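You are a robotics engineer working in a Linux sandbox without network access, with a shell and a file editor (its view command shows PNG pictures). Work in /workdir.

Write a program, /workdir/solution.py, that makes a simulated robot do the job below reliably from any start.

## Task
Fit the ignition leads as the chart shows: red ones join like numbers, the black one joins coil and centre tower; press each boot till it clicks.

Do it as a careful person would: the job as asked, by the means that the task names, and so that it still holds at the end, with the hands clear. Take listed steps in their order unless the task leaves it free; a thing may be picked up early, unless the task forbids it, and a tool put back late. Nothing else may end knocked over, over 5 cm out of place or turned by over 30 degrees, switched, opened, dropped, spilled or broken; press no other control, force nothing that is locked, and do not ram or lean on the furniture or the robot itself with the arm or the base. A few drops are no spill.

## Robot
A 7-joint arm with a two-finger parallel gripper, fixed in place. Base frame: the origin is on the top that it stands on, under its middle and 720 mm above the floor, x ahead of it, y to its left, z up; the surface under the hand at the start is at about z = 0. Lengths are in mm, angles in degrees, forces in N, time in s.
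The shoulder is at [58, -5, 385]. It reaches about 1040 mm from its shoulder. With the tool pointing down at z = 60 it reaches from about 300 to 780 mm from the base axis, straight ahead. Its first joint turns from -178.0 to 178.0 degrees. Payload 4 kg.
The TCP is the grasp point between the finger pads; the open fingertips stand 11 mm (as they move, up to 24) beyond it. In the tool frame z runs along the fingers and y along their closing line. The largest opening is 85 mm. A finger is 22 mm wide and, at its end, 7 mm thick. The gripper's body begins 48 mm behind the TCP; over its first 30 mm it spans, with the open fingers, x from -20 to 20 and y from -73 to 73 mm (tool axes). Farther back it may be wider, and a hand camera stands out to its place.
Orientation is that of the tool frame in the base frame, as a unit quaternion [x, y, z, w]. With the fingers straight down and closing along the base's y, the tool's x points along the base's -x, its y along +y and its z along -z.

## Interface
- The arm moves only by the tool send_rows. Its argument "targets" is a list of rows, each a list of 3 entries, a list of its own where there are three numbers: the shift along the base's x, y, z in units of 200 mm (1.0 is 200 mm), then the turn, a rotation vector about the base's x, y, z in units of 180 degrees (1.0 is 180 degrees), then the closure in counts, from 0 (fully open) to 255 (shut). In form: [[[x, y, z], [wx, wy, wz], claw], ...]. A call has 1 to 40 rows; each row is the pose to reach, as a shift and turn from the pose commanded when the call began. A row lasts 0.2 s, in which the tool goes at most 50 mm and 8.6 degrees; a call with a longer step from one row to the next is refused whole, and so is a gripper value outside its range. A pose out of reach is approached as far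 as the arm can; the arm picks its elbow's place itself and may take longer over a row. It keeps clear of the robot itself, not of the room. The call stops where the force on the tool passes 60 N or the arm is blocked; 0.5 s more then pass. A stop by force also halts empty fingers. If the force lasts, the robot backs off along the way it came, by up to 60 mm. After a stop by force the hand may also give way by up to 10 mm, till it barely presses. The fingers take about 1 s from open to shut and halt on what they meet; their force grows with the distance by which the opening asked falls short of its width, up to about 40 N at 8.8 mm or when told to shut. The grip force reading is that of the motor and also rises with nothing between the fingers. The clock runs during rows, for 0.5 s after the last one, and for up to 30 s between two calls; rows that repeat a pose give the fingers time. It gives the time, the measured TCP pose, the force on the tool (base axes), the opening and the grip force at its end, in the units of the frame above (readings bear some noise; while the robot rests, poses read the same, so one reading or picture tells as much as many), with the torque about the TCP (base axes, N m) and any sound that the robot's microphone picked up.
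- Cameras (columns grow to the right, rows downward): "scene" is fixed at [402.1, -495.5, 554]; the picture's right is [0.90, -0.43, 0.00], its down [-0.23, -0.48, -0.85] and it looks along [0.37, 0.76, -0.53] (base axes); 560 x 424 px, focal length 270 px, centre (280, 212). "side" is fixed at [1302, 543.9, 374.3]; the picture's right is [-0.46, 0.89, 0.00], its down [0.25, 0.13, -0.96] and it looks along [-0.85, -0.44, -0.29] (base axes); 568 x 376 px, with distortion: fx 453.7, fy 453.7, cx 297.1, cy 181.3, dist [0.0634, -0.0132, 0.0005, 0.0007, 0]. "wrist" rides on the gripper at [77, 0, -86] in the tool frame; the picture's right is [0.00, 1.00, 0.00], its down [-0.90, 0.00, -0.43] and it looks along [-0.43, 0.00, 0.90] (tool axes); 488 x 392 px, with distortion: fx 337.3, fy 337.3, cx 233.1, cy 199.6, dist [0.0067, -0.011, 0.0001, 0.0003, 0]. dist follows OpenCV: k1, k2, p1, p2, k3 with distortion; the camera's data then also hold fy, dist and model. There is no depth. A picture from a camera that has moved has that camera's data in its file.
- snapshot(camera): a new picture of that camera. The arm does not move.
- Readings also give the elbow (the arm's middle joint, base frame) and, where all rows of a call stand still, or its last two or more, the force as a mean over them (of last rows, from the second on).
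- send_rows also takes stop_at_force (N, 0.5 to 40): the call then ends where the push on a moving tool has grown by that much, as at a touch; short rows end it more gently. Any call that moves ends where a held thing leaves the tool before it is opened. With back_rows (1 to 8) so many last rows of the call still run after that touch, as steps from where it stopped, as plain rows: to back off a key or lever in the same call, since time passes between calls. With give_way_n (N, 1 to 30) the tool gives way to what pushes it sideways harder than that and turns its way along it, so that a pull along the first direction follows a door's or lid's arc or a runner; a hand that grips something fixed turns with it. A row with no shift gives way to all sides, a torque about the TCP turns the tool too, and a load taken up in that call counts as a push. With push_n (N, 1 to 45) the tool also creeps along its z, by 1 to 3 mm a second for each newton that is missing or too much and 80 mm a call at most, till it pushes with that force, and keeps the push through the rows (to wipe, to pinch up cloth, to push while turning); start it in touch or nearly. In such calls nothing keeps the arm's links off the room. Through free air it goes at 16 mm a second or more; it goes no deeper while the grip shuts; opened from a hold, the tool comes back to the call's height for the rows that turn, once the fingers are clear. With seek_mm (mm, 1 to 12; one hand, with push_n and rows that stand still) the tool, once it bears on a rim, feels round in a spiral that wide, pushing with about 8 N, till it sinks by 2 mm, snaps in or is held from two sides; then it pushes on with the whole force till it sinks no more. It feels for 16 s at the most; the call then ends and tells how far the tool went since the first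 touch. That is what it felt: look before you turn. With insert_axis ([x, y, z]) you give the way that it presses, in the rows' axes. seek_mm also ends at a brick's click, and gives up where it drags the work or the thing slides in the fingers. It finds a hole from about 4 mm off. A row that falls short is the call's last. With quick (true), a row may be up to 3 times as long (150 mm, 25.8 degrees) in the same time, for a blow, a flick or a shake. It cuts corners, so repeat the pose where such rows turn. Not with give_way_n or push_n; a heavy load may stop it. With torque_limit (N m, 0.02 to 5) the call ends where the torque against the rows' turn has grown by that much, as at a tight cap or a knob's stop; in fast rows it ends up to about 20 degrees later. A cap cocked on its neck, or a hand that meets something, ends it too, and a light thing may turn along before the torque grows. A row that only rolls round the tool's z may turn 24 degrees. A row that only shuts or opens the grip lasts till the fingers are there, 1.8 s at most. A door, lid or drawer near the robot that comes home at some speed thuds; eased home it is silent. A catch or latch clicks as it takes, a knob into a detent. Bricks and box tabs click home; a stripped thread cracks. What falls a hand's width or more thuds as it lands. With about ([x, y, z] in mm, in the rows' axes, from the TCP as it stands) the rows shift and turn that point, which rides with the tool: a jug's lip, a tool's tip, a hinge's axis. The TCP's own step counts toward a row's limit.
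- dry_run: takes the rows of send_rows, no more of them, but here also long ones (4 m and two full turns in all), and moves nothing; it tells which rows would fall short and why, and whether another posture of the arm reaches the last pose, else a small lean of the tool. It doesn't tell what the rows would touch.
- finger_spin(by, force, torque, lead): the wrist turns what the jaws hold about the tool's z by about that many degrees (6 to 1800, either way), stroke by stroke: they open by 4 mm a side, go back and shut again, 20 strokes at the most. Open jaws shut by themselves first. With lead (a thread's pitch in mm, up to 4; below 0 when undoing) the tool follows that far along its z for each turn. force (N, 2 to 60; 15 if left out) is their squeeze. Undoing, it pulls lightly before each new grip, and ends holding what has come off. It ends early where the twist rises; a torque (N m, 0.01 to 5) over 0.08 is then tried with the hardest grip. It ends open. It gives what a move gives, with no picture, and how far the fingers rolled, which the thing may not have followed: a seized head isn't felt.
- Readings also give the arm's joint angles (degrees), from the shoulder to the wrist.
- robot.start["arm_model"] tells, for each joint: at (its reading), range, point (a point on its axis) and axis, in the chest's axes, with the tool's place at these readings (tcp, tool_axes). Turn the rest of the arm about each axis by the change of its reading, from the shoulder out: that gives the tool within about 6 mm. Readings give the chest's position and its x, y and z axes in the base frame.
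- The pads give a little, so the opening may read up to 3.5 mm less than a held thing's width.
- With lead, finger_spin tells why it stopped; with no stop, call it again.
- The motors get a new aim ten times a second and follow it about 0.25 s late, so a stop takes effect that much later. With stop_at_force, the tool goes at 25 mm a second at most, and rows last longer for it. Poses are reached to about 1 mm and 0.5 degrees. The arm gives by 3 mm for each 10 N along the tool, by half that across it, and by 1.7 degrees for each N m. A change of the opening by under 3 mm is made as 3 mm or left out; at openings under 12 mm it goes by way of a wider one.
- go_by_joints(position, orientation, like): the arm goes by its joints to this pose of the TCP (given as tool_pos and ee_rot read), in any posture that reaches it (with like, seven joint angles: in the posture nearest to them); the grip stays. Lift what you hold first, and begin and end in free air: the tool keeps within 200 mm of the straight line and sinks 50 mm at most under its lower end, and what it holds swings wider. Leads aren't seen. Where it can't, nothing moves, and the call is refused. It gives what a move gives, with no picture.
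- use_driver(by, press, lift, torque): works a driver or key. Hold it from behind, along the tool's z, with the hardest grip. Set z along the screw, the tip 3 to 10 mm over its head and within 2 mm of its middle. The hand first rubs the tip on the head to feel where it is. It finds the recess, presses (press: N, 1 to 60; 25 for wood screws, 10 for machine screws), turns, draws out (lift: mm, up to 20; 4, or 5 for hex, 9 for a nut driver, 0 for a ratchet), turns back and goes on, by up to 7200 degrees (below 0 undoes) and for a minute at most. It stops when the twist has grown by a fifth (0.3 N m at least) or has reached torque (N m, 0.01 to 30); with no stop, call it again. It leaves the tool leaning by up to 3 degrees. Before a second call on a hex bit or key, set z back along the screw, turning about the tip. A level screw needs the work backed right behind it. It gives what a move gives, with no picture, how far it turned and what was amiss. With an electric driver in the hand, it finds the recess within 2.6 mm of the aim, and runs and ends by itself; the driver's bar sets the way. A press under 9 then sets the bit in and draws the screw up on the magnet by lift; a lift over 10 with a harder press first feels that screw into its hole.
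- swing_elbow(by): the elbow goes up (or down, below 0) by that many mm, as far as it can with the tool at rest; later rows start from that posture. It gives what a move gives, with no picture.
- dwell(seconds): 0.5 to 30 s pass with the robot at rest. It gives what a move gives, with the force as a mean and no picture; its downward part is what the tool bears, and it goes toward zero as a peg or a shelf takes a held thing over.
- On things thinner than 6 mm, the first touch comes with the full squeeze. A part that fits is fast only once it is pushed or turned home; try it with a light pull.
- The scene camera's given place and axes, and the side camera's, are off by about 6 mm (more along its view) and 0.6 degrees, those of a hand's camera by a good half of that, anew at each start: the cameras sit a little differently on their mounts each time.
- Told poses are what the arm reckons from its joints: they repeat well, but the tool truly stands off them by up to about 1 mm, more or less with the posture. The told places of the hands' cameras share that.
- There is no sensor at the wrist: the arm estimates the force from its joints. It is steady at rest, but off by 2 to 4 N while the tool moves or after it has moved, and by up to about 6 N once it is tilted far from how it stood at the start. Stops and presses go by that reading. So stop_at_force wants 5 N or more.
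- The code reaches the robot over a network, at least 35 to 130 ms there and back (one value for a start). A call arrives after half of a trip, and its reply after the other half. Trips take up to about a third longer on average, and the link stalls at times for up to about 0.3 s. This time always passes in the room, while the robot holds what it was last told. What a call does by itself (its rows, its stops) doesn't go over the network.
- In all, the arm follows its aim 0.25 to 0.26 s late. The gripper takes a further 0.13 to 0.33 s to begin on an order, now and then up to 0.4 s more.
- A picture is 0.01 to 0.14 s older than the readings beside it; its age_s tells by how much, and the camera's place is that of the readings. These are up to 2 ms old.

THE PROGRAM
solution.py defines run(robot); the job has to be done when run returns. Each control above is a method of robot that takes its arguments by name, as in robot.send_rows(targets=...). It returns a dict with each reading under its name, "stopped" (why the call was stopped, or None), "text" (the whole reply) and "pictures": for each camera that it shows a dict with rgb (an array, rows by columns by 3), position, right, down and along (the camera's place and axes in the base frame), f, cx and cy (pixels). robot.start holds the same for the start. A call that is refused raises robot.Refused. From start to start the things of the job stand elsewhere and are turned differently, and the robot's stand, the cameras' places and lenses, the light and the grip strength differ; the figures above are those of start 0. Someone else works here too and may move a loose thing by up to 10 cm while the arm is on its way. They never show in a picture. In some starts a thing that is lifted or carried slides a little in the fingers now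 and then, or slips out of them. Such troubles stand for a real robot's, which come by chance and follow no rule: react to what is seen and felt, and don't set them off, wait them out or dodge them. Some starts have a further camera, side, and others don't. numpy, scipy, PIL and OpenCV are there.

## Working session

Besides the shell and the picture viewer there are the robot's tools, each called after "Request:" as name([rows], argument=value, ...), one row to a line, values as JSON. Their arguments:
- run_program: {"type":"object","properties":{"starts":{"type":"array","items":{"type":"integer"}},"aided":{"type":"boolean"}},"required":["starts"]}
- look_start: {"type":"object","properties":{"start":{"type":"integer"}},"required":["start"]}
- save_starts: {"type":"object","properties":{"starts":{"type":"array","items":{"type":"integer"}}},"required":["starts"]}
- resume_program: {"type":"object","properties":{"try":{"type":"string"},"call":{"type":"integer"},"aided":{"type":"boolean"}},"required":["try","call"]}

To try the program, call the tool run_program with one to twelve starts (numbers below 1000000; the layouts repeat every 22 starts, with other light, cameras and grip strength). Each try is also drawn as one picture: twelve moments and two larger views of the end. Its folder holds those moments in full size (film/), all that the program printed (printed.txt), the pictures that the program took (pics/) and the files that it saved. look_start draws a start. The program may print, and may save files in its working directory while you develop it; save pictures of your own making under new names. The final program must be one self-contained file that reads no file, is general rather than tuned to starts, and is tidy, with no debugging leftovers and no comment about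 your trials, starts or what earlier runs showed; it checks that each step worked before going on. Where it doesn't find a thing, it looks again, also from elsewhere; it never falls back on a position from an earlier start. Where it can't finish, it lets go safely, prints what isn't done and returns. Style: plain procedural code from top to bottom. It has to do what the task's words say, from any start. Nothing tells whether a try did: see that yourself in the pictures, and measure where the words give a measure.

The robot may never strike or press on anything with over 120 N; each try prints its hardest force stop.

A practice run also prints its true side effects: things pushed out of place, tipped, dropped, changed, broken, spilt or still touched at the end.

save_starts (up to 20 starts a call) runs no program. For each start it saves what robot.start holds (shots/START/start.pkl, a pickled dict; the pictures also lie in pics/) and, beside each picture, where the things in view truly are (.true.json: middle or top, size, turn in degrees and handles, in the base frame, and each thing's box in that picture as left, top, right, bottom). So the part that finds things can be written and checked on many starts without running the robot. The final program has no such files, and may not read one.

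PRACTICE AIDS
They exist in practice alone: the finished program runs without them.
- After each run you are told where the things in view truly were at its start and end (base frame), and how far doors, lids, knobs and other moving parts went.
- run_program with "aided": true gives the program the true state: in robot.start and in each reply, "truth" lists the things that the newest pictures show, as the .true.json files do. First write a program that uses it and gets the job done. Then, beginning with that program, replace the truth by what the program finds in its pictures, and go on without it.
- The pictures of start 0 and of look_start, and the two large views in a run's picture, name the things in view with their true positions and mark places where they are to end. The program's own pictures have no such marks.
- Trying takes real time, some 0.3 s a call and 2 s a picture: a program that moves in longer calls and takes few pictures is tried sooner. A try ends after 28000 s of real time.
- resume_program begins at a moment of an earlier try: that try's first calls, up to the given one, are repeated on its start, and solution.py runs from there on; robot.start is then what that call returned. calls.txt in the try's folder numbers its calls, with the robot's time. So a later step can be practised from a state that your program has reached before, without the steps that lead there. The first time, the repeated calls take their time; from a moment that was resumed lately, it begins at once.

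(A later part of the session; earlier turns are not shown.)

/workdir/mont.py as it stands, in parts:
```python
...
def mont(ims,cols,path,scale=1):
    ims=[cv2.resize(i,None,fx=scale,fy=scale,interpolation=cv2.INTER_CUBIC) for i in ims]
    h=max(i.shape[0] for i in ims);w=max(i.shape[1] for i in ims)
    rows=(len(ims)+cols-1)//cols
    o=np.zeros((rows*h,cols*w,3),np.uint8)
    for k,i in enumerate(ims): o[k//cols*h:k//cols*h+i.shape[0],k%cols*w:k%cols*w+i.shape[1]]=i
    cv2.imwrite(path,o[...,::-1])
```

```bash
cd /workdir && cat dev/survey1.py && cat mont.py && cat dev/show.py && cat dev/e5.py
```

```text
import pickle
def run(robot):
    job=SimpleNamespace(robot=robot,arm=read_arm(robot.start),opening=85)
    note_reply(job,robot.start); job.p,job.r=job.at,job.at_r
    w=as_view(robot.start['pictures']['wrist'])
    job.camera_p,job.camera_r=job.r.T@(w.eye-job.p),job.r.T@w.axes
    b=search_board([as_view(p) for p in robot.start['pictures'].values()]); print(b)
    place_board(job,*b[1:])
    front=-job.axes[:,1]
    log=[]
    def go(p,r):
        best=None
        for lw in (0,1):
            ps,rs=sweep(job.p,job.r,p[None],r[None],30,lw)
            q,room,_=follow(job.arm,job.joints,ps,rs)
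            if best is None or room[0]>best[0]+10: best=(room[0],lw,q[0])
        ok=glide(job,[(p,r)],long_way=best[1]); print(ok,best[0].round(),best[1],best[2].round(),job.joints,job.reply['time_s'])
    p=to_base(job,(-80,-200,420)); az=np.degrees(np.arctan2(p[1],p[0]-60))
    r=yawed(job.yaw-90)@TOOL_DOWN
    shift(job,UP*(420-job.p[2]))
    go(p,r)
    q0=np.array([az,30,0,90,0,60,0.]); p0,r0,_,_=forward(job.arm,q0[None])
    q=follow(job.arm,q0,*sweep(p0,r0,p[None],r0,10))[0][0]
    q[6]=wrap(job.yaw-90-lean_and_roll(r0)[1][0]); print('home',q.round(),job.joints)
    try:
        note_reply(job,robot.go_by_joints(position=p.tolist(),orientation=Rotation.from_matrix(r).as_quat().tolist(),like=q.tolist())); job.p,job.r=p,r
    except robot.Refused as e: print(e)
    print(job.joints,job.reply['time_s'])
    for eye,at,top in (((-80,-330,480),(-80,-90,0),-90),((-280,-150,520),(-150,-100,0),-90),((-80,-10,560),(-80,-80,0),-90),((120,-150,520),(-10,-100,0),-90),
                       ((20,-60,350),(-20,-10,0),-30),((-10,-200,270),(-40,0,40),-90),((-200,-60,350),(-150,-10,0),-150)):
        go(*camera_pose(job,to_base(job,eye),to_base(job,at),yawed(job.yaw+top)[:,0]))
        o=robot.snapshot(camera='wrist'); log.append(dict(o['pictures']['wrist'],P=job.at,R=job.at_r,truth=o.get('truth')))
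    pickle.dump(log,open('log.pkl','wb')); pickle.dump(b,open('b.pkl','wb'))
import sys,pickle,numpy as np,cv2
def mont(ims,cols,path,scale=1):
    ims=[cv2.resize(i,None,fx=scale,fy=scale,interpolation=cv2.INTER_CUBIC) for i in ims]
    h=max(i.shape[0] for i in ims);w=max(i.shape[1] for i in ims)
    rows=(len(ims)+cols-1)//cols
    o=np.zeros((rows*h,cols*w,3),np.uint8)
    for k,i in enumerate(ims): o[k//cols*h:k//cols*h+i.shape[0],k%cols*w:k%cols*w+i.shape[1]]=i
    cv2.imwrite(path,o[...,::-1])
import sys; sys.path[:0]=['dev','.']
from mont import *
L=pickle.load(open(sys.argv[1]+'/log.pkl','rb'))
ids=eval(sys.argv[2]) if len(sys.argv)>2 else range(len(L))
ims=[]
for k in ids:
    im=L[k]['rgb'].copy(); cv2.putText(im,str(k),(4,18),0,.6,(255,255,255),2); ims.append(im)
mont(ims,int(sys.argv[3]) if len(sys.argv)>3 else 4,'m.png',float(sys.argv[4]) if len(sys.argv)>4 else .85)
def grasp_frame(d,n,a,s):
    a=np.radians(a); z=np.sin(a)*d+np.cos(a)*n; x=s*(np.cos(a)*d-np.sin(a)*n)
    return np.c_[x,np.cross(z,x),z]
def tcp_from_mouth(M,d,n,a,g=19,deep=6.5):
    a=np.radians(a); c,s=np.cos(a),np.sin(a)
    cn=23*c+11*abs(s); cd=23*s-11*c*np.sign(s+1e-9)
    lo=cd-min(deep*abs(s)/c,99); hi=cd+min(deep*c/max(abs(s),1e-3),22/c-deep*abs(s)/c)
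    return M-g*d-n*(cn-deep)-d*(lo+hi)/2
def run(robot):
    a=Arm(robot)
    ang=np.radians(45.5); u=np.array([np.cos(ang),np.sin(ang),0]); v=np.cross(UP,u); o=np.array([468.7,337.4,0])
    T=lambda x,y,z:o+x*u+y*v+z*UP
    def boots():
        return [t for t in a.snap('side')['truth'] if 'boot' in t['name']]
    def fit(c,d,tip,h,al,s,off=0,seek=False):
        n=-UP; M=c+25*d
        R=grasp_frame(d,n,al,s); P=tcp_from_mouth(M,d,n,al,g=21)
        a.move(g=165,hold=2)
        a.jump(P+120*UP,R)
        a.move(P+10*UP); a.move(P,stop_at_force=8); a.snap()
        a.move(g=255,hold=3); a.snap()
        Mt=a.R.T@(M-np.array(a.o['tool_pos']))
        print('mouth in tool',Mt)
        a.move(P+170*UP); a.snap()
        R2=grasp_frame(-UP,h,al,s); P2=tip-R2@Mt+off*h
        a.move(P2+60*UP-100*h,R2,step=45,deg=8)
        a.move(P2+50*UP); a.move(P2+5*UP); a.snap(); print('P2',P2)
        if seek:
            a.move(P2-8*UP,stop_at_force=6)
            a.move(push_n=25,seek_mm=8,insert_axis=[0,0,-1],hold=3); print(a.o['text']); a.sync()
        else:
          for k in range(12):
            a.move(P2-(4*k+4)*UP,stop_at_force=30)
            if a.o['stopped'] or 'click' in a.o['text'] or a.o['contact_force'][2]>42: break
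        a.snap()
        a.move(g=175,hold=3)
        a.move(a.P-70*a.R[:,2]); a.snap(); a.move(a.P-100*h+100*UP); a.snap('side'); a.snap('scene')
        print([(b['centre'],b['yaw'],b['tilt']) for b in boots()])
    fit(np.array([719,276,8.3]),unit([349,364,0]),T(23.3,23.3,112),v,45,1)
    fit(np.array([802,319,8.3]),unit([343,369,0]),T(-125,0,92.5),v,30,1,off=-4)
    fit(np.array([765,420,8.3]),unit([338,375,0]),T(23.3,-23.3,112),v,20,1,off=0)
    a.save()
```

```bash
cd /workdir && cat > /tmp/v.py <<'E'
import sys; sys.path[:0]=['dev','.']
from mont import *
for name,ss in (('m.png',(2,3,5)),('m2.png',(7,9,12))):
    ims=[]
    for s in ss:
        L=pickle.load(open(f'runs/010_start{s}/log.pkl','rb'))
        for k in range(4):
            im=L[k]['rgb'].copy(); cv2.putText(im,f'{s}:{k}',(4,18),0,.6,(255,255,255),2); ims.append(im)
    mont(ims,4,name,1)
E
python /tmp/v.py; python -c "
import pickle
L=pickle.load(open('/workdir/runs/010_start2/log.pkl','rb'))
print(L[0].keys())
for t in L[2]['truth']: print(t)
"
```

```text
dict_keys(['position', 'right', 'down', 'along', 'f', 'cx', 'cy', 'fy', 'dist', 'model', 'age_s', 'rgb', 'P', 'R', 'truth'])
{'name': 'red ignition lead', 'centre': [577.0, -151.0, 4.0], 'corners': [[413.0, 10.0, 8.0], [413.0, 10.0, 8.0], [741.0, -312.0, 8.0], [741.0, -312.0, 8.0]], 'top_z': 9.0}
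{'name': 'red lead boot', 'centre': [757.0, -327.0, 8.0], 'size': [18.0, 18.0, 50.0], 'yaw': -134.0, 'tilt': 90, 'foot_top_z': [-3.0, 20.0]}
{'name': 'red lead boot', 'centre': [397.0, 26.0, 8.0], 'size': [18.0, 18.0, 50.0], 'yaw': -134.0, 'tilt': 90, 'foot_top_z': [-3.0, 20.0]}
{'name': 'red ignition lead', 'centre': [574.0, -244.0, 6.0], 'corners': [[429.0, -67.0, 8.0], [679.0, -443.0, 19.0], [679.0, -443.0, 19.0], [429.0, -67.0, 8.0]], 'top_z': 19.0}
{'name': 'red lead boot', 'centre': [684.0, -464.0, 23.0], 'size': [18.0, 18.0, 50.0], 'yaw': -142.0, 'tilt': 98, 'foot_top_z': [8.0, 38.0]}
{'name': 'red lead boot', 'centre': [414.0, -51.0, 8.0], 'size': [18.0, 18.0, 50.0], 'yaw': -137.0, 'tilt': 90, 'foot_top_z': [-3.0, 20.0]}
{'name': 'red ignition lead', 'centre': [435.0, -186.0, 10.0], 'corners': [[285.0, -12.0, 8.0], [594.0, -352.0, 10.0], [594.0, -352.0, 10.0], [285.0, -12.0, 8.0]], 'top_z': 13.0}
{'name': 'red lead boot', 'centre': [611.0, -366.0, 9.0], 'size': [18.0, 18.0, 50.0], 'yaw': 52.0, 'tilt': 89, 'foot_top_z': [-3.0, 21.0]}
{'name': 'red lead boot', 'centre': [271.0, 4.0, 8.0], 'size': [18.0, 18.0, 50.0], 'yaw': -140.0, 'tilt': 90, 'foot_top_z': [-3.0, 20.0]}
{'name': 'red ignition lead', 'centre': [530.0, -295.0, 4.0], 'corners': [[373.0, -128.0, 8.0], [685.0, -466.0, 8.0], [685.0, -466.0, 8.0], [373.0, -128.0, 8.0]], 'top_z': 9.0}
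{'name': 'red lead boot', 'centre': [700.0, -482.0, 8.0], 'size': [18.0, 18.0, 50.0], 'yaw': -138.0, 'tilt': 90, 'foot_top_z': [-3.0, 20.0]}
{'name': 'red lead boot', 'centre': [358.0, -112.0, 8.0], 'size': [18.0, 18.0, 50.0], 'yaw': -137.0, 'tilt': 90, 'foot_top_z': [-3.0, 20.0]}
{'name': 'black ignition lead', 'centre': [376.0, -175.0, 5.0], 'corners': [[279.0, -81.0, 8.0], [279.0, -81.0, 8.0], [473.0, -269.0, 8.0], [473.0, -269.0, 8.0]], 'top_z': 9.0}
{'name': 'black lead boot', 'centre': [489.0, -285.0, 8.0], 'size': [18.0, 18.0, 50.0], 'yaw': -134.0, 'tilt': 90, 'foot_top_z': [-3.0, 20.0]}
{'name': 'black lead boot', 'centre': [263.0, -66.0, 8.0], 'size': [18.0, 18.0, 50.0], 'yaw': -134.0, 'tilt': 90, 'foot_top_z': [-3.0, 20.0]}
{'name': 'lead chart', 'centre': [246.0, -480.0, 133.0], 'size': [420.0, 193.0, 265.0], 'yaw': 136.0, 'tilt': 0, 'foot_top_z': [0.0, 265.0]}
```

View /workdir/m.png

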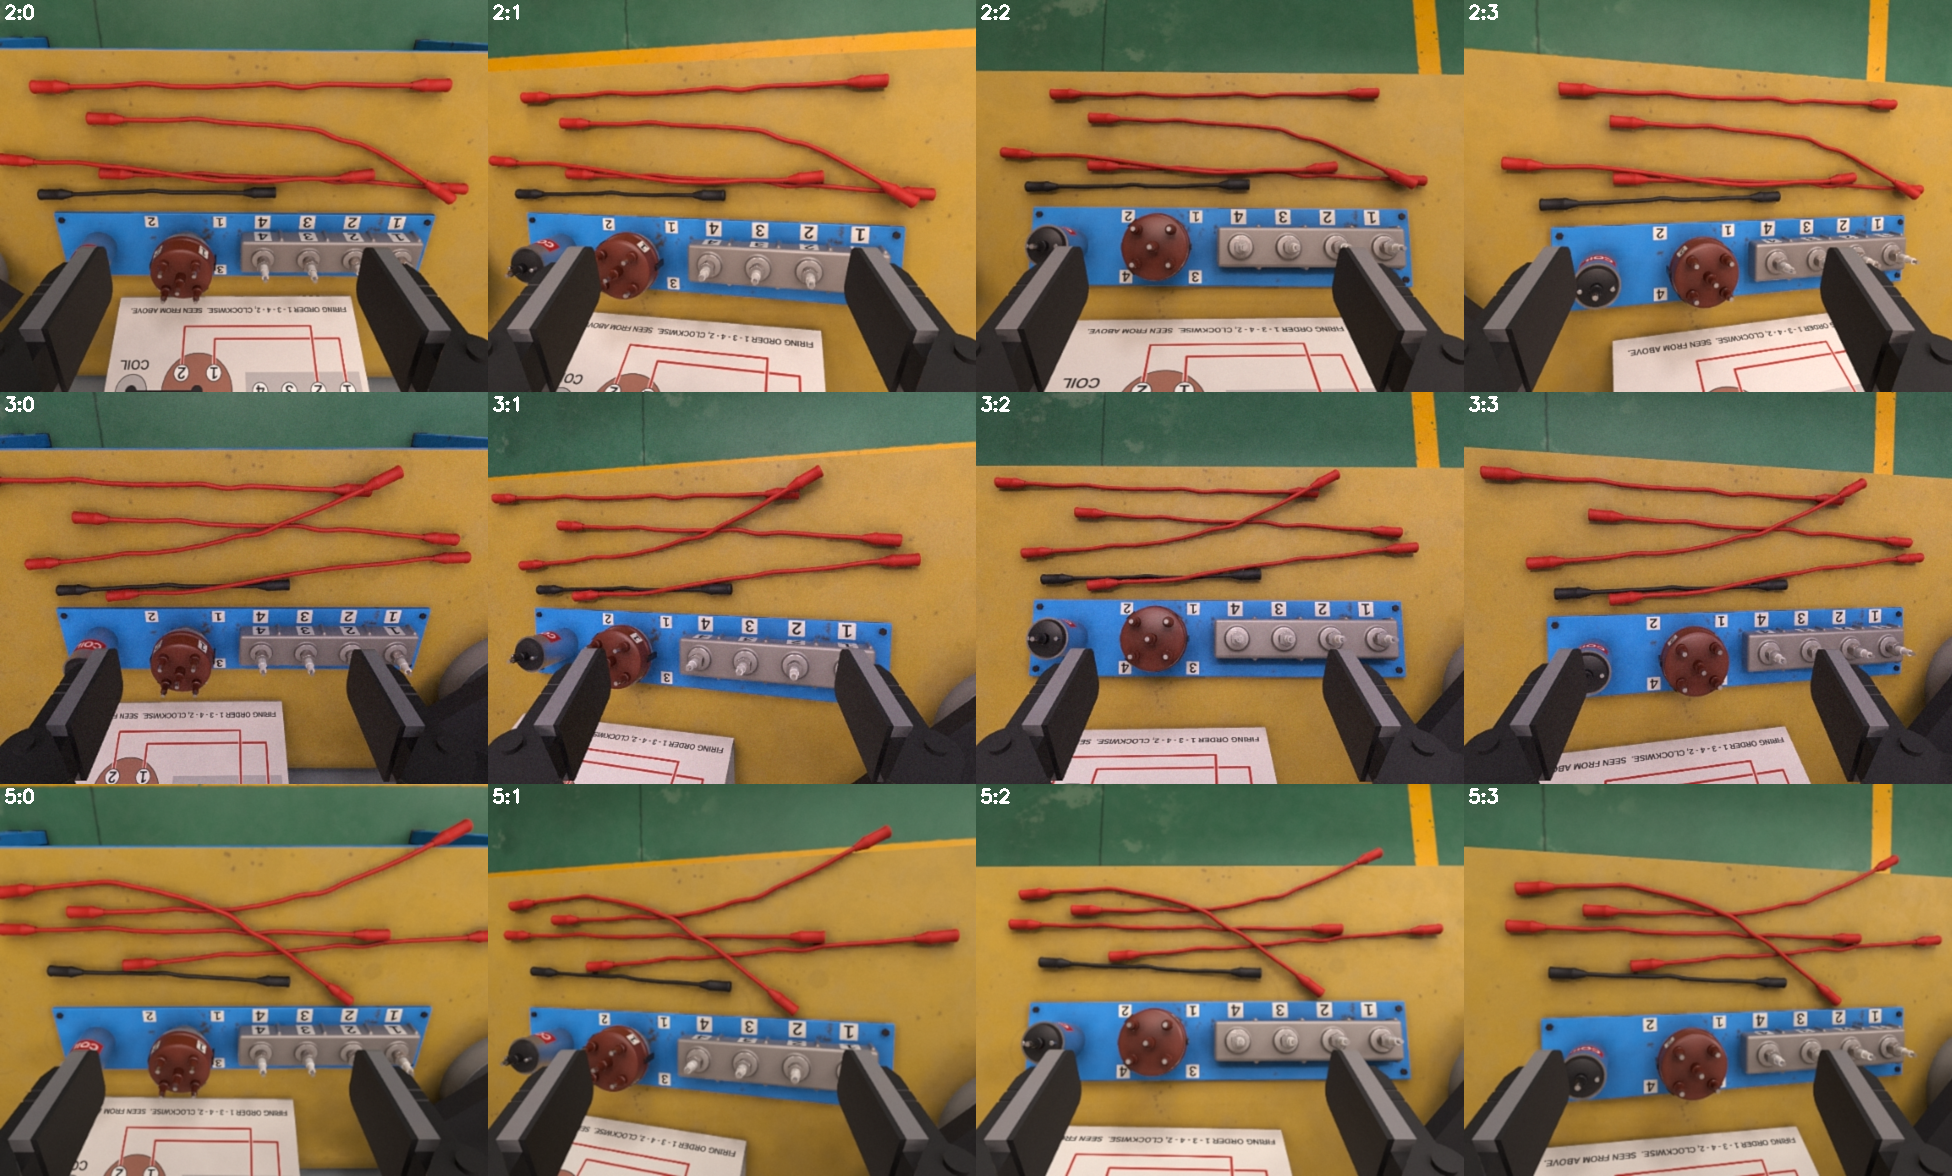

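View /workdir/m2.png

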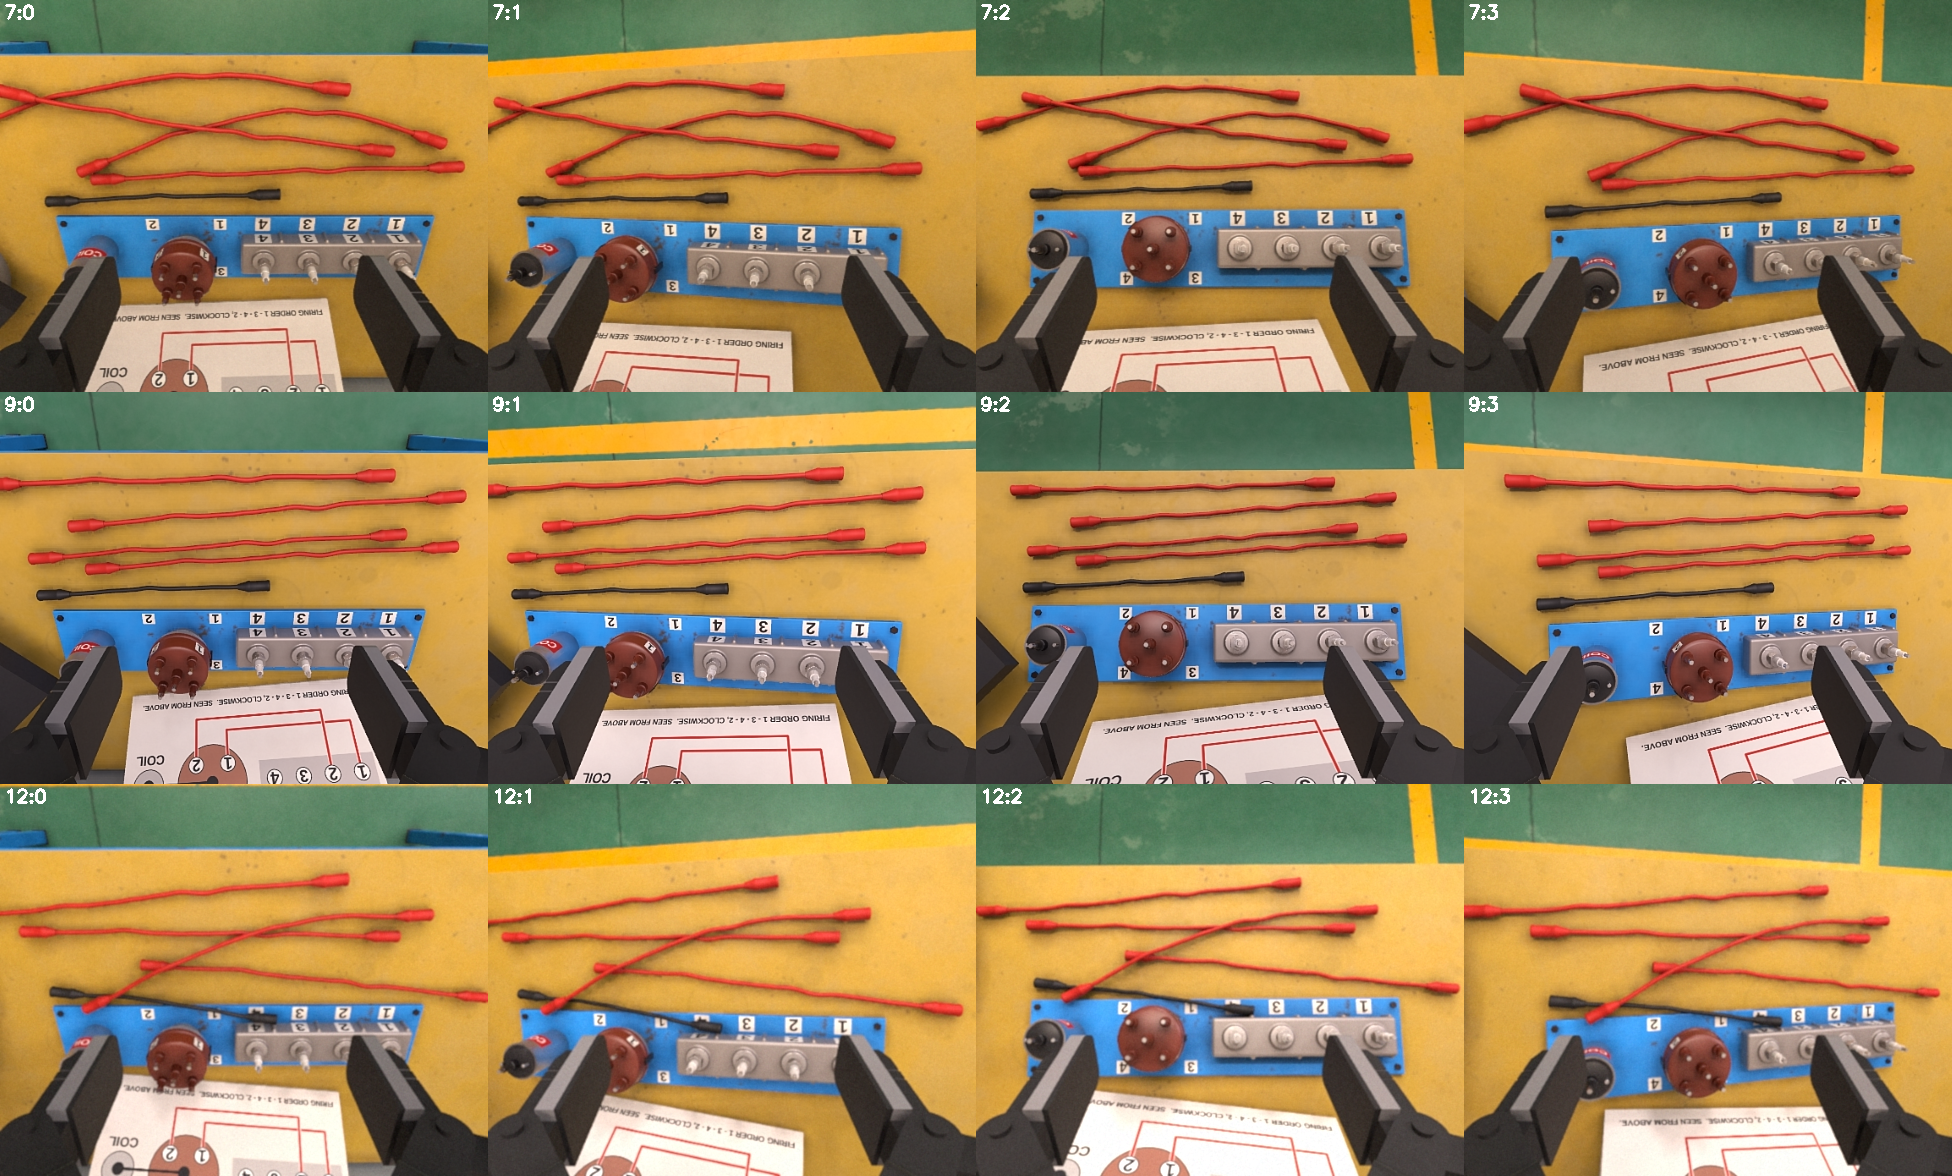

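```bash
cd /workdir && cat > /tmp/v.py <<'E'
import sys; sys.path[:0]=['dev','.']
from mont import *
ims=[]
for s in (2,3,12):
    L=pickle.load(open(f'runs/010_start{s}/log.pkl','rb'))
    for k in range(4,7):
        im=L[k]['rgb'].copy(); cv2.putText(im,f'{s}:{k}',(4,18),0,.6,(255,255,255),2); ims.append(im)
mont(ims,3,'m.png',1.3)
E
python /tmp/v.py; cat dev/t2.py
```

```text
import sys; sys.path[:0]=['dev','.']
from kin import *; from mont import mont
from scipy.optimize import least_squares
L=pickle.load(open('runs/004_start0/log.pkl','rb'))[:9]
# hand picked in the 1.3x montage
pts={
'p1':{0:(594,329)},
'p2':{0:(520,332),1:(966,112),4:(714,667),6:(536,1314),8:(1828,1309)},
'p3':{0:(446,336),1:(972,212),2:(1610,20),4:(850,658),6:(397,1336),8:(1657,1319)},
'p4':{0:(379,338),1:(981,310),2:(1615,136),4:(972,654),6:(269,1359),8:(1511,1329)},
't1':{0:(281,324),1:(961,468),2:(1591,296),3:(110,683),4:(1177,681),5:(1780,779),7:(1183,1296)},
't2':{0:(237,327),2:(1596,371),3:(201,677),5:(1675,812),7:(1053,1309)},
't3':{0:(285,370),1:(1029,462),2:(1668,291),3:(106,591),4:(1174,588),7:(1167,1326)},
't4':{0:(238,373),2:(1675,366),3:(195,583),7:(1064,1334)},
'c':{0:(260,350),1:(998,504),2:(1634,335),3:(147,628),4:(1234,627),5:(1737,840),7:(1118,1334)},
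'coil':{3:(449,603),5:(1469,919),7:(829,1372)},
'b1':{0:(121,299),3:(472,722),5:(1398,749),7:(719,1155)},
'n4':{0:(372,288),1:(911,301),2:(1546,160),3:(44,746),4:(968,744),6:(256,1207),8:(1484,1124)},
'n2':{0:(492,282),1:(901,137),4:(777,753),6:(490,1158),8:(1820,1066)},
'm2':{0:(230,295),2:(1559,370),3:(279,731),5:(1586,679),7:(960,1088)},
}
def tri(obs):
    A=np.zeros((3,3));b=np.zeros(3)
    for pic,uv in obs:
        r=rays(pic,uv);M=np.eye(3)-np.outer(r,r);A+=M;b+=M@pic['position']
    return np.linalg.solve(A,b)
O={n:[(k,(np.array(p)-[634*(k%3),510*(k//3)]+.5)/1.3-.5) for k,p in d.items()] for n,d in pts.items() if len(d)>1}
def corr(x):
    out=[]
    for pic in L:
        p=dict(pic); C=np.c_[pic['right'],pic['down'],pic['along']]
        p['position']=pic['position']+C@x[:3]; C=C@Rot.from_rotvec(x[3:6]/300).as_matrix()
        p['right'],p['down'],p['along']=C.T; p['f']=p['fy']=pic['f']+x[6]; out.append(p)
    return out
def res(x,show=False):
    Lc=corr(x); r=[]; X={}
    for n,o in O.items():
        X[n]=tri([(Lc[k],uv) for k,uv in o]); e=[project(Lc[k],X[n])-uv for k,uv in o]; r+=e
        if show: print(n,X[n].round(1),np.abs(e).max().round(1))
    if show: return X
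    return np.r_[np.concatenate(r),x/10]
res(np.zeros(7),True)
s=least_squares(res,np.zeros(7),loss='soft_l1'); print(s.x.round(2),np.sqrt(np.mean(s.fun**2)))
X=res(s.x,True)
u=X['n4']-X['n2'];u=X['coil']-X['p2'];u[2]=0;u=unit(u);v=np.cross(UP,u)
print(np.degrees(np.arctan2(u[1],u[0])))
for n in X: d=X[n]-X['c']; print(n,np.round([d@u,d@v,X[n][2]],1))
Lc=corr(s.x); pickle.dump((Lc,X['c'],u,v),open('dev/board0.pkl','wb'))
o=X['c']*[1,1,0]
ims=[]
def rect(pic,o,e1,e2,r1,r2,s):
    A,B=np.meshgrid(np.arange(*r1,1/s),np.arange(*r2,1/s))
    uv=project(pic,o+A[...,None]*e1+B[...,None]*e2).astype(np.float32)
    im=cv2.remap(pic['rgb'],uv[...,0],uv[...,1],cv2.INTER_CUBIC)
    for k in range(int(np.ceil(r1[0]/20)*20),r1[1],20):
        x=int((k-r1[0])*s); im[::3,x]=(0,255,255); cv2.putText(im,str(k),(x,12),0,.35,(255,255,255))
    for k in range(int(np.ceil(r2[0]/20)*20),r2[1],20):
        y=int((k-r2[0])*s); im[y,::3]=(0,255,255); cv2.putText(im,str(k),(0,y),0,.35,(255,255,255))
    return im
mont([rect(Lc[k],o+6*UP,u,-v,(-360,180),(-70,70),3.3) for k in (0,1,3,4)],1,'m.png')
mont([rect(Lc[7],o,u,-UP,(-70,170),(-140,0),4),rect(Lc[8],o,u,-UP,(-270,-30),(-140,0),4)],2,'m2.png')
```

View /workdir/m.png

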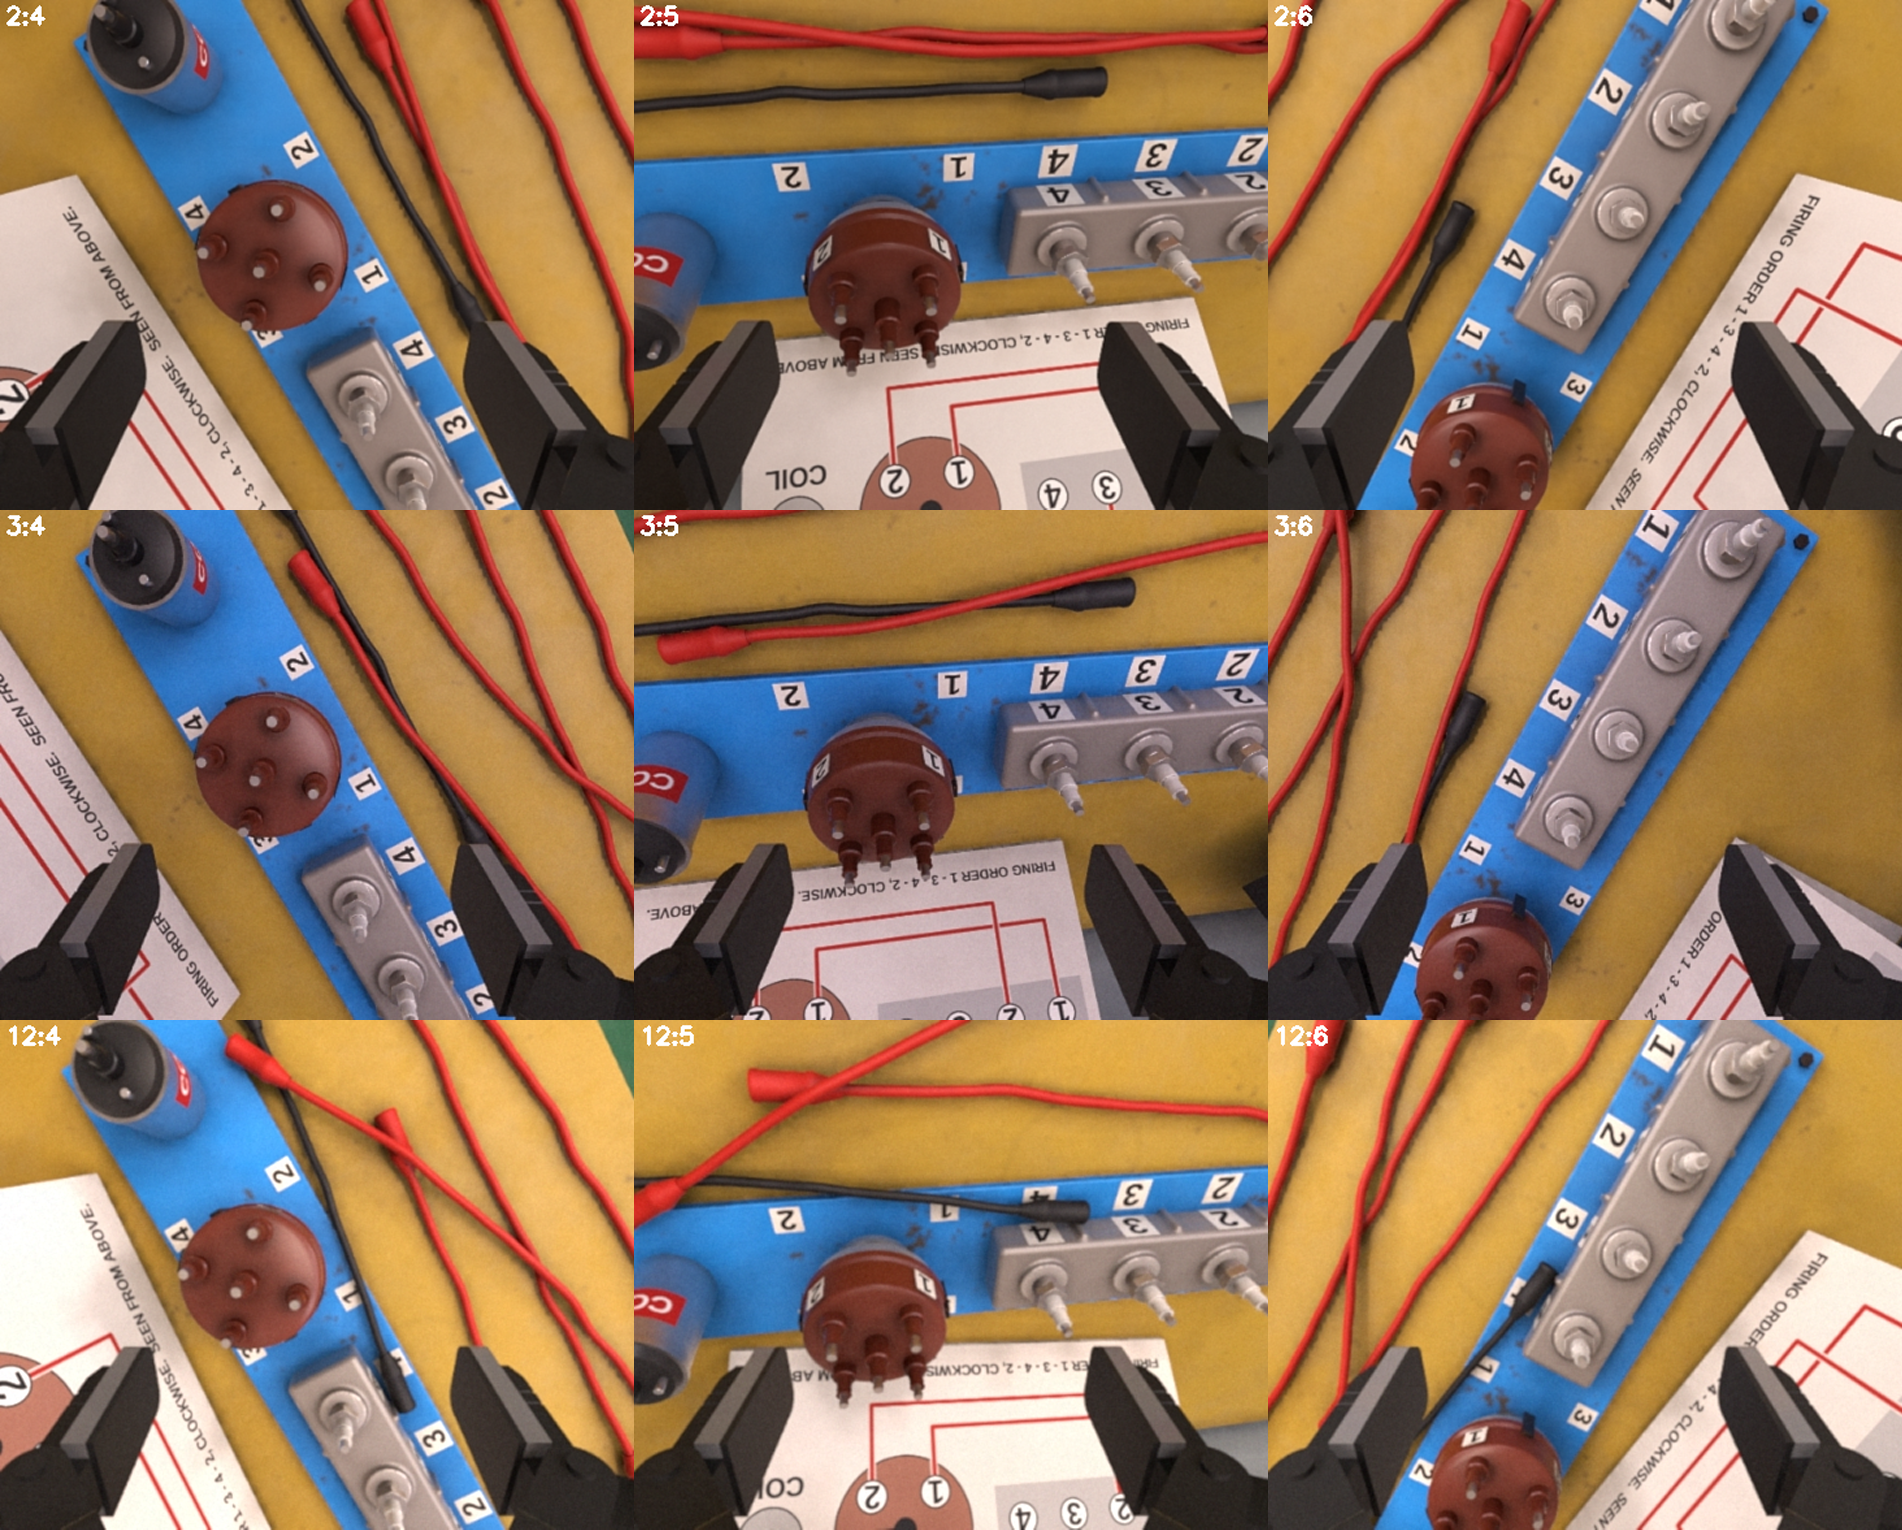

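```bash
cd /workdir && cut -c1-220 runs/009_start0/printed.txt | head -90; python dev/show.py runs/009_start0 "[0,1,2,3,4,5,8,9,10,11,12,13]" 4 1
```

```text
move 2.0 [526.1, 76.9, 375.6] F [0.0, 0.0, 0.0] M [0.0, 0.0, 0.0] w 30.4 0.0 q [-22.2, 33.3, -54.1, 80.6, 26.8, 79.4, 147.9] None ['mean force: [0.01, 0.0, -0.01]']
jump 9.4 [715.8, 273.1, 146.0] F [-1.0, 0.4, -0.2] M [0.05, -0.16, -0.03] w 30.4 0.0 q [11.2, 54.9, -2.5, 91.5, -103.8, 22.1, 131.5] None []
   like [  13.   55.   -0.   92. -105.   24.  131.] want [715.9 272.8 145.8]
move 11.0 [715.4, 272.9, 35.4] F [-1.5, -1.2, 0.0] M [0.08, 0.0, -0.02] w 30.4 0.1 q [15.2, 68.0, 4.1, 88.3, -122.2, 30.3, 147.7] None []
move 12.2 [716.3, 272.0, 25.4] F [-1.9, -0.3, -0.5] M [0.04, -0.32, 0.01] w 30.4 0.1 q [15.4, 69.3, 4.6, 87.6, -123.0, 30.9, 148.3] None []
move 14.3 [716.3, 272.1, 25.6] F [-1.8, 0.0, -0.1] M [0.04, -0.37, 0.02] w 16.9 39.6 q [15.4, 69.3, 4.6, 87.6, -123.0, 30.9, 148.3] None ['mean force: [-1.84, -0.13, -0.23]']
mouth in tool [ 8.75661211 -0.75018042 33.22250674]
move 16.4 [716.3, 273.1, 196.6] F [-1.1, -1.2, -1.2] M [0.16, -0.29, 0.13] w 16.9 39.8 q [11.3, 49.4, -2.3, 91.4, -90.4, 21.6, 116.6] None []
move 21.0 [551.3, 287.3, 201.6] F [0.3, 0.4, -3.4] M [0.28, 0.12, 0.01] w 16.4 39.7 q [22.5, 66.6, 29.5, 53.1, -58.2, 101.6, -38.5] None []
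move 22.6 [480.0, 357.8, 191.6] F [-1.0, -0.7, -2.0] M [0.12, -0.15, -0.11] w 16.4 39.8 q [32.3, 61.0, 27.4, 69.1, -59.4, 91.1, -36.7] None []
move 23.9 [479.9, 358.2, 146.6] F [-1.8, 0.2, -2.9] M [0.36, -0.01, -0.1] w 16.4 39.1 q [32.4, 65.3, 27.6, 69.2, -61.4, 88.6, -33.7] None []
P2 [480.22587476 357.68912453 141.68371961]
move 25.1 [480.5, 358.4, 137.8] F [0.2, 2.7, -1.2] M [-0.01, -0.27, -0.1] w 16.4 39.7 q [32.3, 66.1, 27.3, 69.1, -61.7, 87.9, -33.1] None []
move 26.1 [481.1, 358.8, 135.7] F [0.7, 4.2, 1.4] M [0.13, -0.11, 0.01] w 16.4 39.7 q [32.1, 66.4, 27.1, 69.1, -61.8, 87.7, -32.8] None []
move 27.1 [481.0, 358.5, 131.9] F [0.0, 4.7, 1.8] M [-0.01, -0.2, 0.05] w 16.4 39.4 q [32.0, 66.8, 26.9, 68.9, -61.9, 87.6, -32.7] None []
move 28.2 [481.4, 358.8, 130.1] F [-1.7, 2.3, 6.2] M [-0.06, -0.06, 0.15] w 16.4 39.6 q [31.9, 67.1, 26.8, 68.5, -61.9, 87.7, -32.8] None []
move 29.2 [481.5, 358.8, 129.1] F [-2.0, 2.4, 10.1] M [0.02, -0.03, -0.05] w 16.4 40.1 q [31.7, 67.2, 26.6, 68.5, -61.9, 87.7, -32.5] None []
move 30.2 [481.4, 358.8, 127.6] F [-3.1, 1.8, 15.1] M [-0.17, 0.16, 0.04] w 16.4 39.5 q [31.7, 67.5, 26.6, 68.2, -61.8, 87.7, -32.8] None []
move 31.2 [481.5, 359.0, 127.3] F [-4.9, 0.3, 22.2] M [-0.41, 0.25, 0.02] w 16.4 39.9 q [31.8, 67.6, 26.6, 67.9, -61.7, 87.8, -33.2] None []
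move 32.2 [481.7, 359.4, 125.8] F [-4.6, 0.0, 26.3] M [-0.68, 0.34, 0.23] w 16.4 39.6 q [31.8, 68.0, 26.7, 67.0, -61.3, 88.3, -33.7] None []
move 33.2 [481.9, 359.4, 125.1] F [-5.2, -1.3, 32.1] M [-0.72, 0.51, 0.32] w 16.4 39.9 q [31.8, 68.3, 26.6, 66.5, -61.2, 88.6, -34.0] None ['heard: snap']
move 34.2 [481.9, 359.5, 124.6] F [-5.1, -2.3, 37.5] M [-0.96, 0.55, 0.34] w 16.4 39.7 q [31.8, 68.4, 26.6, 66.2, -61.1, 88.7, -34.2] None []
move 35.2 [482.0, 359.6, 124.2] F [-6.9, -4.2, 44.8] M [-0.97, 0.73, 0.32] w 16.4 39.6 q [31.7, 68.6, 26.5, 65.9, -61.0, 88.8, -34.4] None []
move 38.0 [484.9, 363.3, 124.0] F [7.7, 9.3, -4.8] M [-0.04, -0.21, 0.17] w 25.2 0.0 q [31.7, 68.9, 26.0, 64.2, -60.3, 89.1, -35.0] None ['mean force: [5.71, 7.5, -3.75]']
move 39.5 [515.5, 322.9, 147.3] F [0.3, -0.8, -2.0] M [0.34, 0.1, -0.16] w 26.8 0.0 q [26.9, 67.5, 26.7, 62.2, -58.6, 92.2, -34.7] None []
move 41.4 [587.1, 252.2, 247.5] F [-0.3, -0.7, -1.2] M [0.23, 0.07, -0.06] w 26.8 0.1 q [15.7, 67.6, 26.5, 39.5, -56.0, 109.5, -45.1] None []
[([459.0, -50.0, 8.0], 137.0, 90), ([802.0, 319.0, 8.0], 137.0, 90), ([398.0, 29.0, 23.0], -162.0, 46), ([470.0, 370.0, 119.0], -13.0, 2), ([427.0, 45.0, 8.0], 138.0, 90), ([765.0, 420.0, 8.0], 138.0, 90), ([245.0, -20.0
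move 43.0 [586.9, 252.3, 247.0] F [-0.4, -0.6, -1.3] M [0.25, 0.08, -0.06] w 29.6 0.1 q [15.7, 67.6, 26.4, 39.5, -56.0, 109.5, -45.1] None ['mean force: [-0.37, -0.67, -1.33]']
jump 48.2 [800.5, 318.1, 147.3] F [-0.4, -0.2, -0.7] M [-0.05, 0.0, 0.13] w 29.6 0.0 q [17.9, 66.2, 0.4, 50.2, -23.5, 39.1, 44.2] None []
   like [ 18.  66.   0.  50. -23.  39.  44.] want [800.8 317.7 147.2]
move 49.8 [801.1, 317.7, 37.6] F [-0.4, -1.5, -0.3] M [0.2, -0.14, 0.08] w 29.6 0.0 q [16.7, 76.4, -2.7, 48.5, -23.9, 30.9, 48.1] None []
move 51.0 [800.8, 318.0, 26.9] F [-0.7, -1.2, -1.3] M [0.23, -0.21, 0.14] w 29.6 0.1 q [16.7, 77.5, -2.9, 47.9, -23.9, 30.3, 48.3] None []
move 53.1 [800.8, 317.9, 27.1] F [-0.6, -1.1, -0.5] M [0.27, -0.22, 0.15] w 16.9 39.6 q [16.7, 77.5, -3.0, 48.0, -23.9, 30.3, 48.4] None ['mean force: [-0.7, -1.19, -0.79]']
mouth in tool [13.65591886  0.13001305 29.59261855]
move 55.2 [800.3, 317.8, 197.0] F [-1.2, -0.5, -1.3] M [0.16, -0.32, 0.05] w 16.9 39.6 q [17.7, 62.6, 0.0, 48.7, -20.8, 43.8, 41.1] None []
move 59.4 [468.8, 162.0, 179.2] F [0.4, -0.4, -2.5] M [0.31, 0.25, 0.02] w 16.9 39.9 q [1.3, 65.4, 7.7, 70.9, -40.4, 97.9, -24.0] None []
move 61.0 [397.2, 233.1, 169.2] F [0.1, -0.4, -1.9] M [0.39, -0.12, -0.18] w 16.9 40.2 q [8.3, 60.5, 6.0, 88.2, -45.0, 85.3, -20.3] None []
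move 62.2 [397.2, 232.5, 124.4] F [-0.4, -0.1, -3.1] M [0.33, 0.02, -0.21] w 16.9 40.1 q [8.0, 65.8, 5.5, 86.5, -45.4, 82.5, -18.0] None []
P2 [397.43957955 232.35569449 119.12268192]
move 63.5 [397.7, 231.7, 122.5] F [-0.6, -2.3, 14.0] M [0.53, 0.47, 0.0] w 16.9 40.0 q [7.5, 66.8, 5.3, 85.6, -45.3, 83.4, -17.7] None []
move 64.5 [397.9, 231.9, 122.3] F [-1.6, -3.2, 20.4] M [0.64, 0.58, 0.04] w 16.9 39.8 q [7.4, 67.1, 5.1, 85.3, -45.3, 83.7, -17.7] None []
move 65.5 [398.2, 232.1, 122.1] F [-1.4, -4.9, 28.9] M [0.78, 0.73, 0.02] w 16.9 39.6 q [7.2, 67.4, 5.0, 84.9, -45.3, 84.1, -17.6] None []
move 66.5 [399.4, 232.1, 120.7] F [1.2, -6.7, 35.1] M [0.7, 0.84, -0.02] w 16.4 39.7 q [7.1, 67.9, 4.8, 84.4, -45.3, 84.4, -17.6] None []
move 67.5 [400.2, 231.7, 107.9] F [3.2, -2.7, 17.2] M [0.54, 0.15, 0.01] w 16.9 40.0 q [7.4, 68.4, 5.1, 84.8, -45.6, 82.4, -17.1] None []
move 68.5 [400.1, 231.9, 107.5] F [2.3, -3.9, 25.3] M [0.44, 0.16, 0.05] w 16.9 39.7 q [7.3, 68.6, 5.1, 84.6, -45.5, 82.5, -17.0] None []
move 69.5 [400.1, 232.0, 107.2] F [1.5, -4.9, 31.2] M [0.44, 0.31, 0.07] w 16.9 39.9 q [7.3, 68.8, 5.0, 84.4, -45.5, 82.7, -17.0] None []
move 70.6 [399.8, 232.3, 106.1] F [-0.6, -5.3, 38.0] M [0.4, 0.56, 0.06] w 16.9 39.3 q [7.2, 69.3, 4.8, 83.8, -45.4, 83.2, -17.0] None []
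move 71.6 [399.2, 232.9, 102.7] F [-0.1, -5.3, 39.6] M [0.5, 0.56, 0.19] w 16.9 39.6 q [7.1, 69.9, 4.7, 83.6, -45.5, 83.2, -16.9] None []
move 72.6 [398.5, 233.6, 100.7] F [-1.8, -5.3, 42.6] M [0.66, 0.76, 0.17] w 16.4 39.7 q [7.1, 70.4, 4.6, 83.3, -45.5, 83.3, -16.8] None []
move 75.4 [398.3, 233.7, 100.4] F [0.4, 0.4, -1.4] M [0.23, 0.15, 0.0] w 26.8 0.0 q [7.0, 70.4, 4.4, 83.2, -45.3, 83.2, -17.0] None ['mean force: [0.34, 0.48, -1.06]']
move 76.8 [440.1, 189.9, 114.1] F [-0.6, 1.4, -1.0] M [-0.11, -0.04, -0.1] w 26.8 0.1 q [3.6, 69.9, 6.6, 76.2, -42.2, 88.9, -19.7] None []
move 78.7 [511.3, 119.9, 214.1] F [-0.3, 0.7, -2.6] M [0.34, 0.12, -0.09] w 26.8 0.0 q [-2.9, 67.2, 7.9, 57.8, -39.1, 108.2, -28.5] None []
[([600.0, -76.0, 142.0], -50.0, 40), ([385.0, 244.0, 106.0], -21.0, 15), ([382.0, 35.0, 20.0], -175.0, 59), ([470.0, 370.0, 119.0], -13.0, 1), ([427.0, 45.0, 8.0], 138.0, 90), ([765.0, 420.0, 8.0], 138.0, 90), ([245.0, -
move 80.2 [512.2, 119.8, 213.9] F [-0.4, 0.4, -2.4] M [0.35, 0.08, -0.01] w 29.6 0.0 q [-3.0, 67.3, 7.9, 57.5, -39.1, 108.4, -28.6] None ['mean force: [-0.32, 0.41, -2.39]']
jump 83.6 [763.8, 419.5, 146.6] F [-1.8, 0.2, -0.5] M [-0.16, -0.31, -0.09] w 29.6 0.0 q [28.5, 76.0, 1.2, 23.0, -8.6, 62.3, 22.1] None []
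   like [28. 76. -0. 23. -7. 62. 22.] want [764.1 419.1 147.2]
move 85.2 [764.7, 419.3, 37.0] F [-1.3, 0.1, -0.4] M [-0.07, -0.31, 0.08] w 29.6 0.1 q [28.2, 84.9, 0.5, 22.5, -8.9, 53.9, 23.9] None []
move 86.4 [764.2, 419.1, 26.9] F [-0.2, -0.2, -0.2] M [-0.15, -0.06, 0.07] w 29.6 0.0 q [28.2, 85.9, 0.5, 22.0, -8.9, 53.4, 24.0] None []
move 88.5 [764.3, 419.2, 27.2] F [-0.3, -0.1, 0.1] M [-0.15, -0.02, 0.08] w 16.9 39.5 q [28.2, 85.9, 0.5, 22.1, -8.9, 53.4, 24.0] None ['mean force: [-0.3, -0.15, -0.06]']
mouth in tool [ 1.80269335e+01 -1.56483512e-02  2.66742271e+01]
move 90.6 [764.7, 418.6, 197.0] F [-1.5, 0.9, -0.6] M [-0.07, -0.24, 0.11] w 16.4 40.1 q [28.2, 74.1, 0.6, 18.1, -7.8, 69.0, 21.7] None []
move 91.9 [752.0, 408.4, 197.2] F [0.1, 0.9, -0.6] M [-0.15, 0.06, 0.04] w 16.9 39.7 q [27.2, 80.5, 1.2, 2.2, -9.6, 83.1, 15.5] None ['out of reach, approached as far as the arm can: row 2 (row 2: joint 4 at its end (1 i
move 95.1 [514.7, 324.4, 187.9] F [-0.5, 0.2, -1.2] M [-0.04, -0.27, 0.07] w 16.9 39.9 q [29.1, 38.9, -3.6, 97.6, -9.8, 29.4, 19.0] None []
move 96.3 [514.5, 324.2, 142.8] F [-0.4, 0.5, -0.6] M [-0.12, -0.24, 0.0] w 16.9 40.0 q [28.4, 43.7, -4.6, 99.2, -10.0, 23.1, 20.1] None []
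P2 [515.11938674 324.42920332 138.0628994 ]
move 97.6 [515.9, 323.3, 134.9] F [1.4, -1.0, 2.7] M [-0.33, -0.13, -0.09] w 16.9 39.9 q [28.2, 44.6, -4.7, 99.2, -10.0, 22.0, 20.2] None []
move 98.6 [516.6, 322.6, 132.5] F [0.5, -2.4, 5.9] M [-0.2, -0.23, 0.08] w 16.9 39.9 q [28.0, 44.9, -5.0, 99.3, -10.0, 21.7, 20.4] None []
move 99.6 [516.7, 322.6, 132.5] F [-1.8, -4.7, 11.7] M [-0.19, -0.11, 0.1] w 16.9 39.7 q [27.8, 45.0, -5.1, 99.1, -10.0, 21.9, 20.6] None []
move 100.7 [516.7, 322.6, 132.4] F [-3.9, -6.5, 18.7] M [-0.15, 0.03, 0.15] w 16.9 39.3 q [27.5, 45.0, -5.4, 99.1, -10.0, 21.9, 20.8] None []
move 101.7 [516.7, 322.4, 132.4] F [-5.6, -7.0, 25.2] M [0.02, 0.21, 0.07] w 16.9 39.2 q [26.7, 45.0, -6.2, 99.7, -10.1, 20.9, 21.3] None []
move 102.7 [516.8, 322.4, 132.3] F [-8.7, -10.3, 32.6] M [0.02, 0.38, 0.12] w 16.4 40.4 q [26.4, 45.1, -6.4, 99.5, -10.1, 21.2, 21.5] None []
move 103.7 [516.9, 322.4, 132.2] F [-9.8, -10.8, 38.9] M [0.07, 0.49, 0.11] w 16.4 39.9 q [26.0, 45.1, -6.8, 99.6, -10.2, 20.9, 21.7] None []
move 104.7 [516.9, 322.3, 132.2] F [-11.9, -12.6, 45.8] M [0.13, 0.64, 0.14] w 16.4 39.6 q [25.7, 45.2, -7.2, 99.6, -10.2, 20.9, 21.9] None []
move 107.5 [516.4, 321.2, 131.8] F [0.9, -2.0, -0.9] M [-0.08, 0.0, 0.01] w 27.3 0.1 q [25.5, 45.1, -7.3, 99.8, -10.0, 20.9, 22.0] None ['mean force: [1.05, -1.52, -0.56]']
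move 108.9 [504.1, 307.1, 172.9] F [-1.2, 0.1, -0.7] M [-0.06, -0.21, 0.05] w 26.8 0.1 q [26.5, 38.8, -5.7, 102.3, -9.3, 24.6, 20.4] None []
move 110.8 [575.9, 236.7, 273.3] F [0.6, -0.6, -0.7] M [0.02, 0.03, 0.02] w 26.8 0.0 q [14.5, 33.5, -7.1, 88.8, -8.5, 45.1, 28.3] None []
[([709.0, 94.0, -67.0], 9.0, 32), ([386.0, 245.0, 106.0], -20.0, 16), ([361.0, 4.0, 20.0], 180.0, 59), ([469.0, 369.0, 119.0], -13.0, 1), ([403.0, -71.0, 8.0], -149.0, 91), ([528.0, 326.0, 88.0], 14.0, 89), ([245.0, -20.
```

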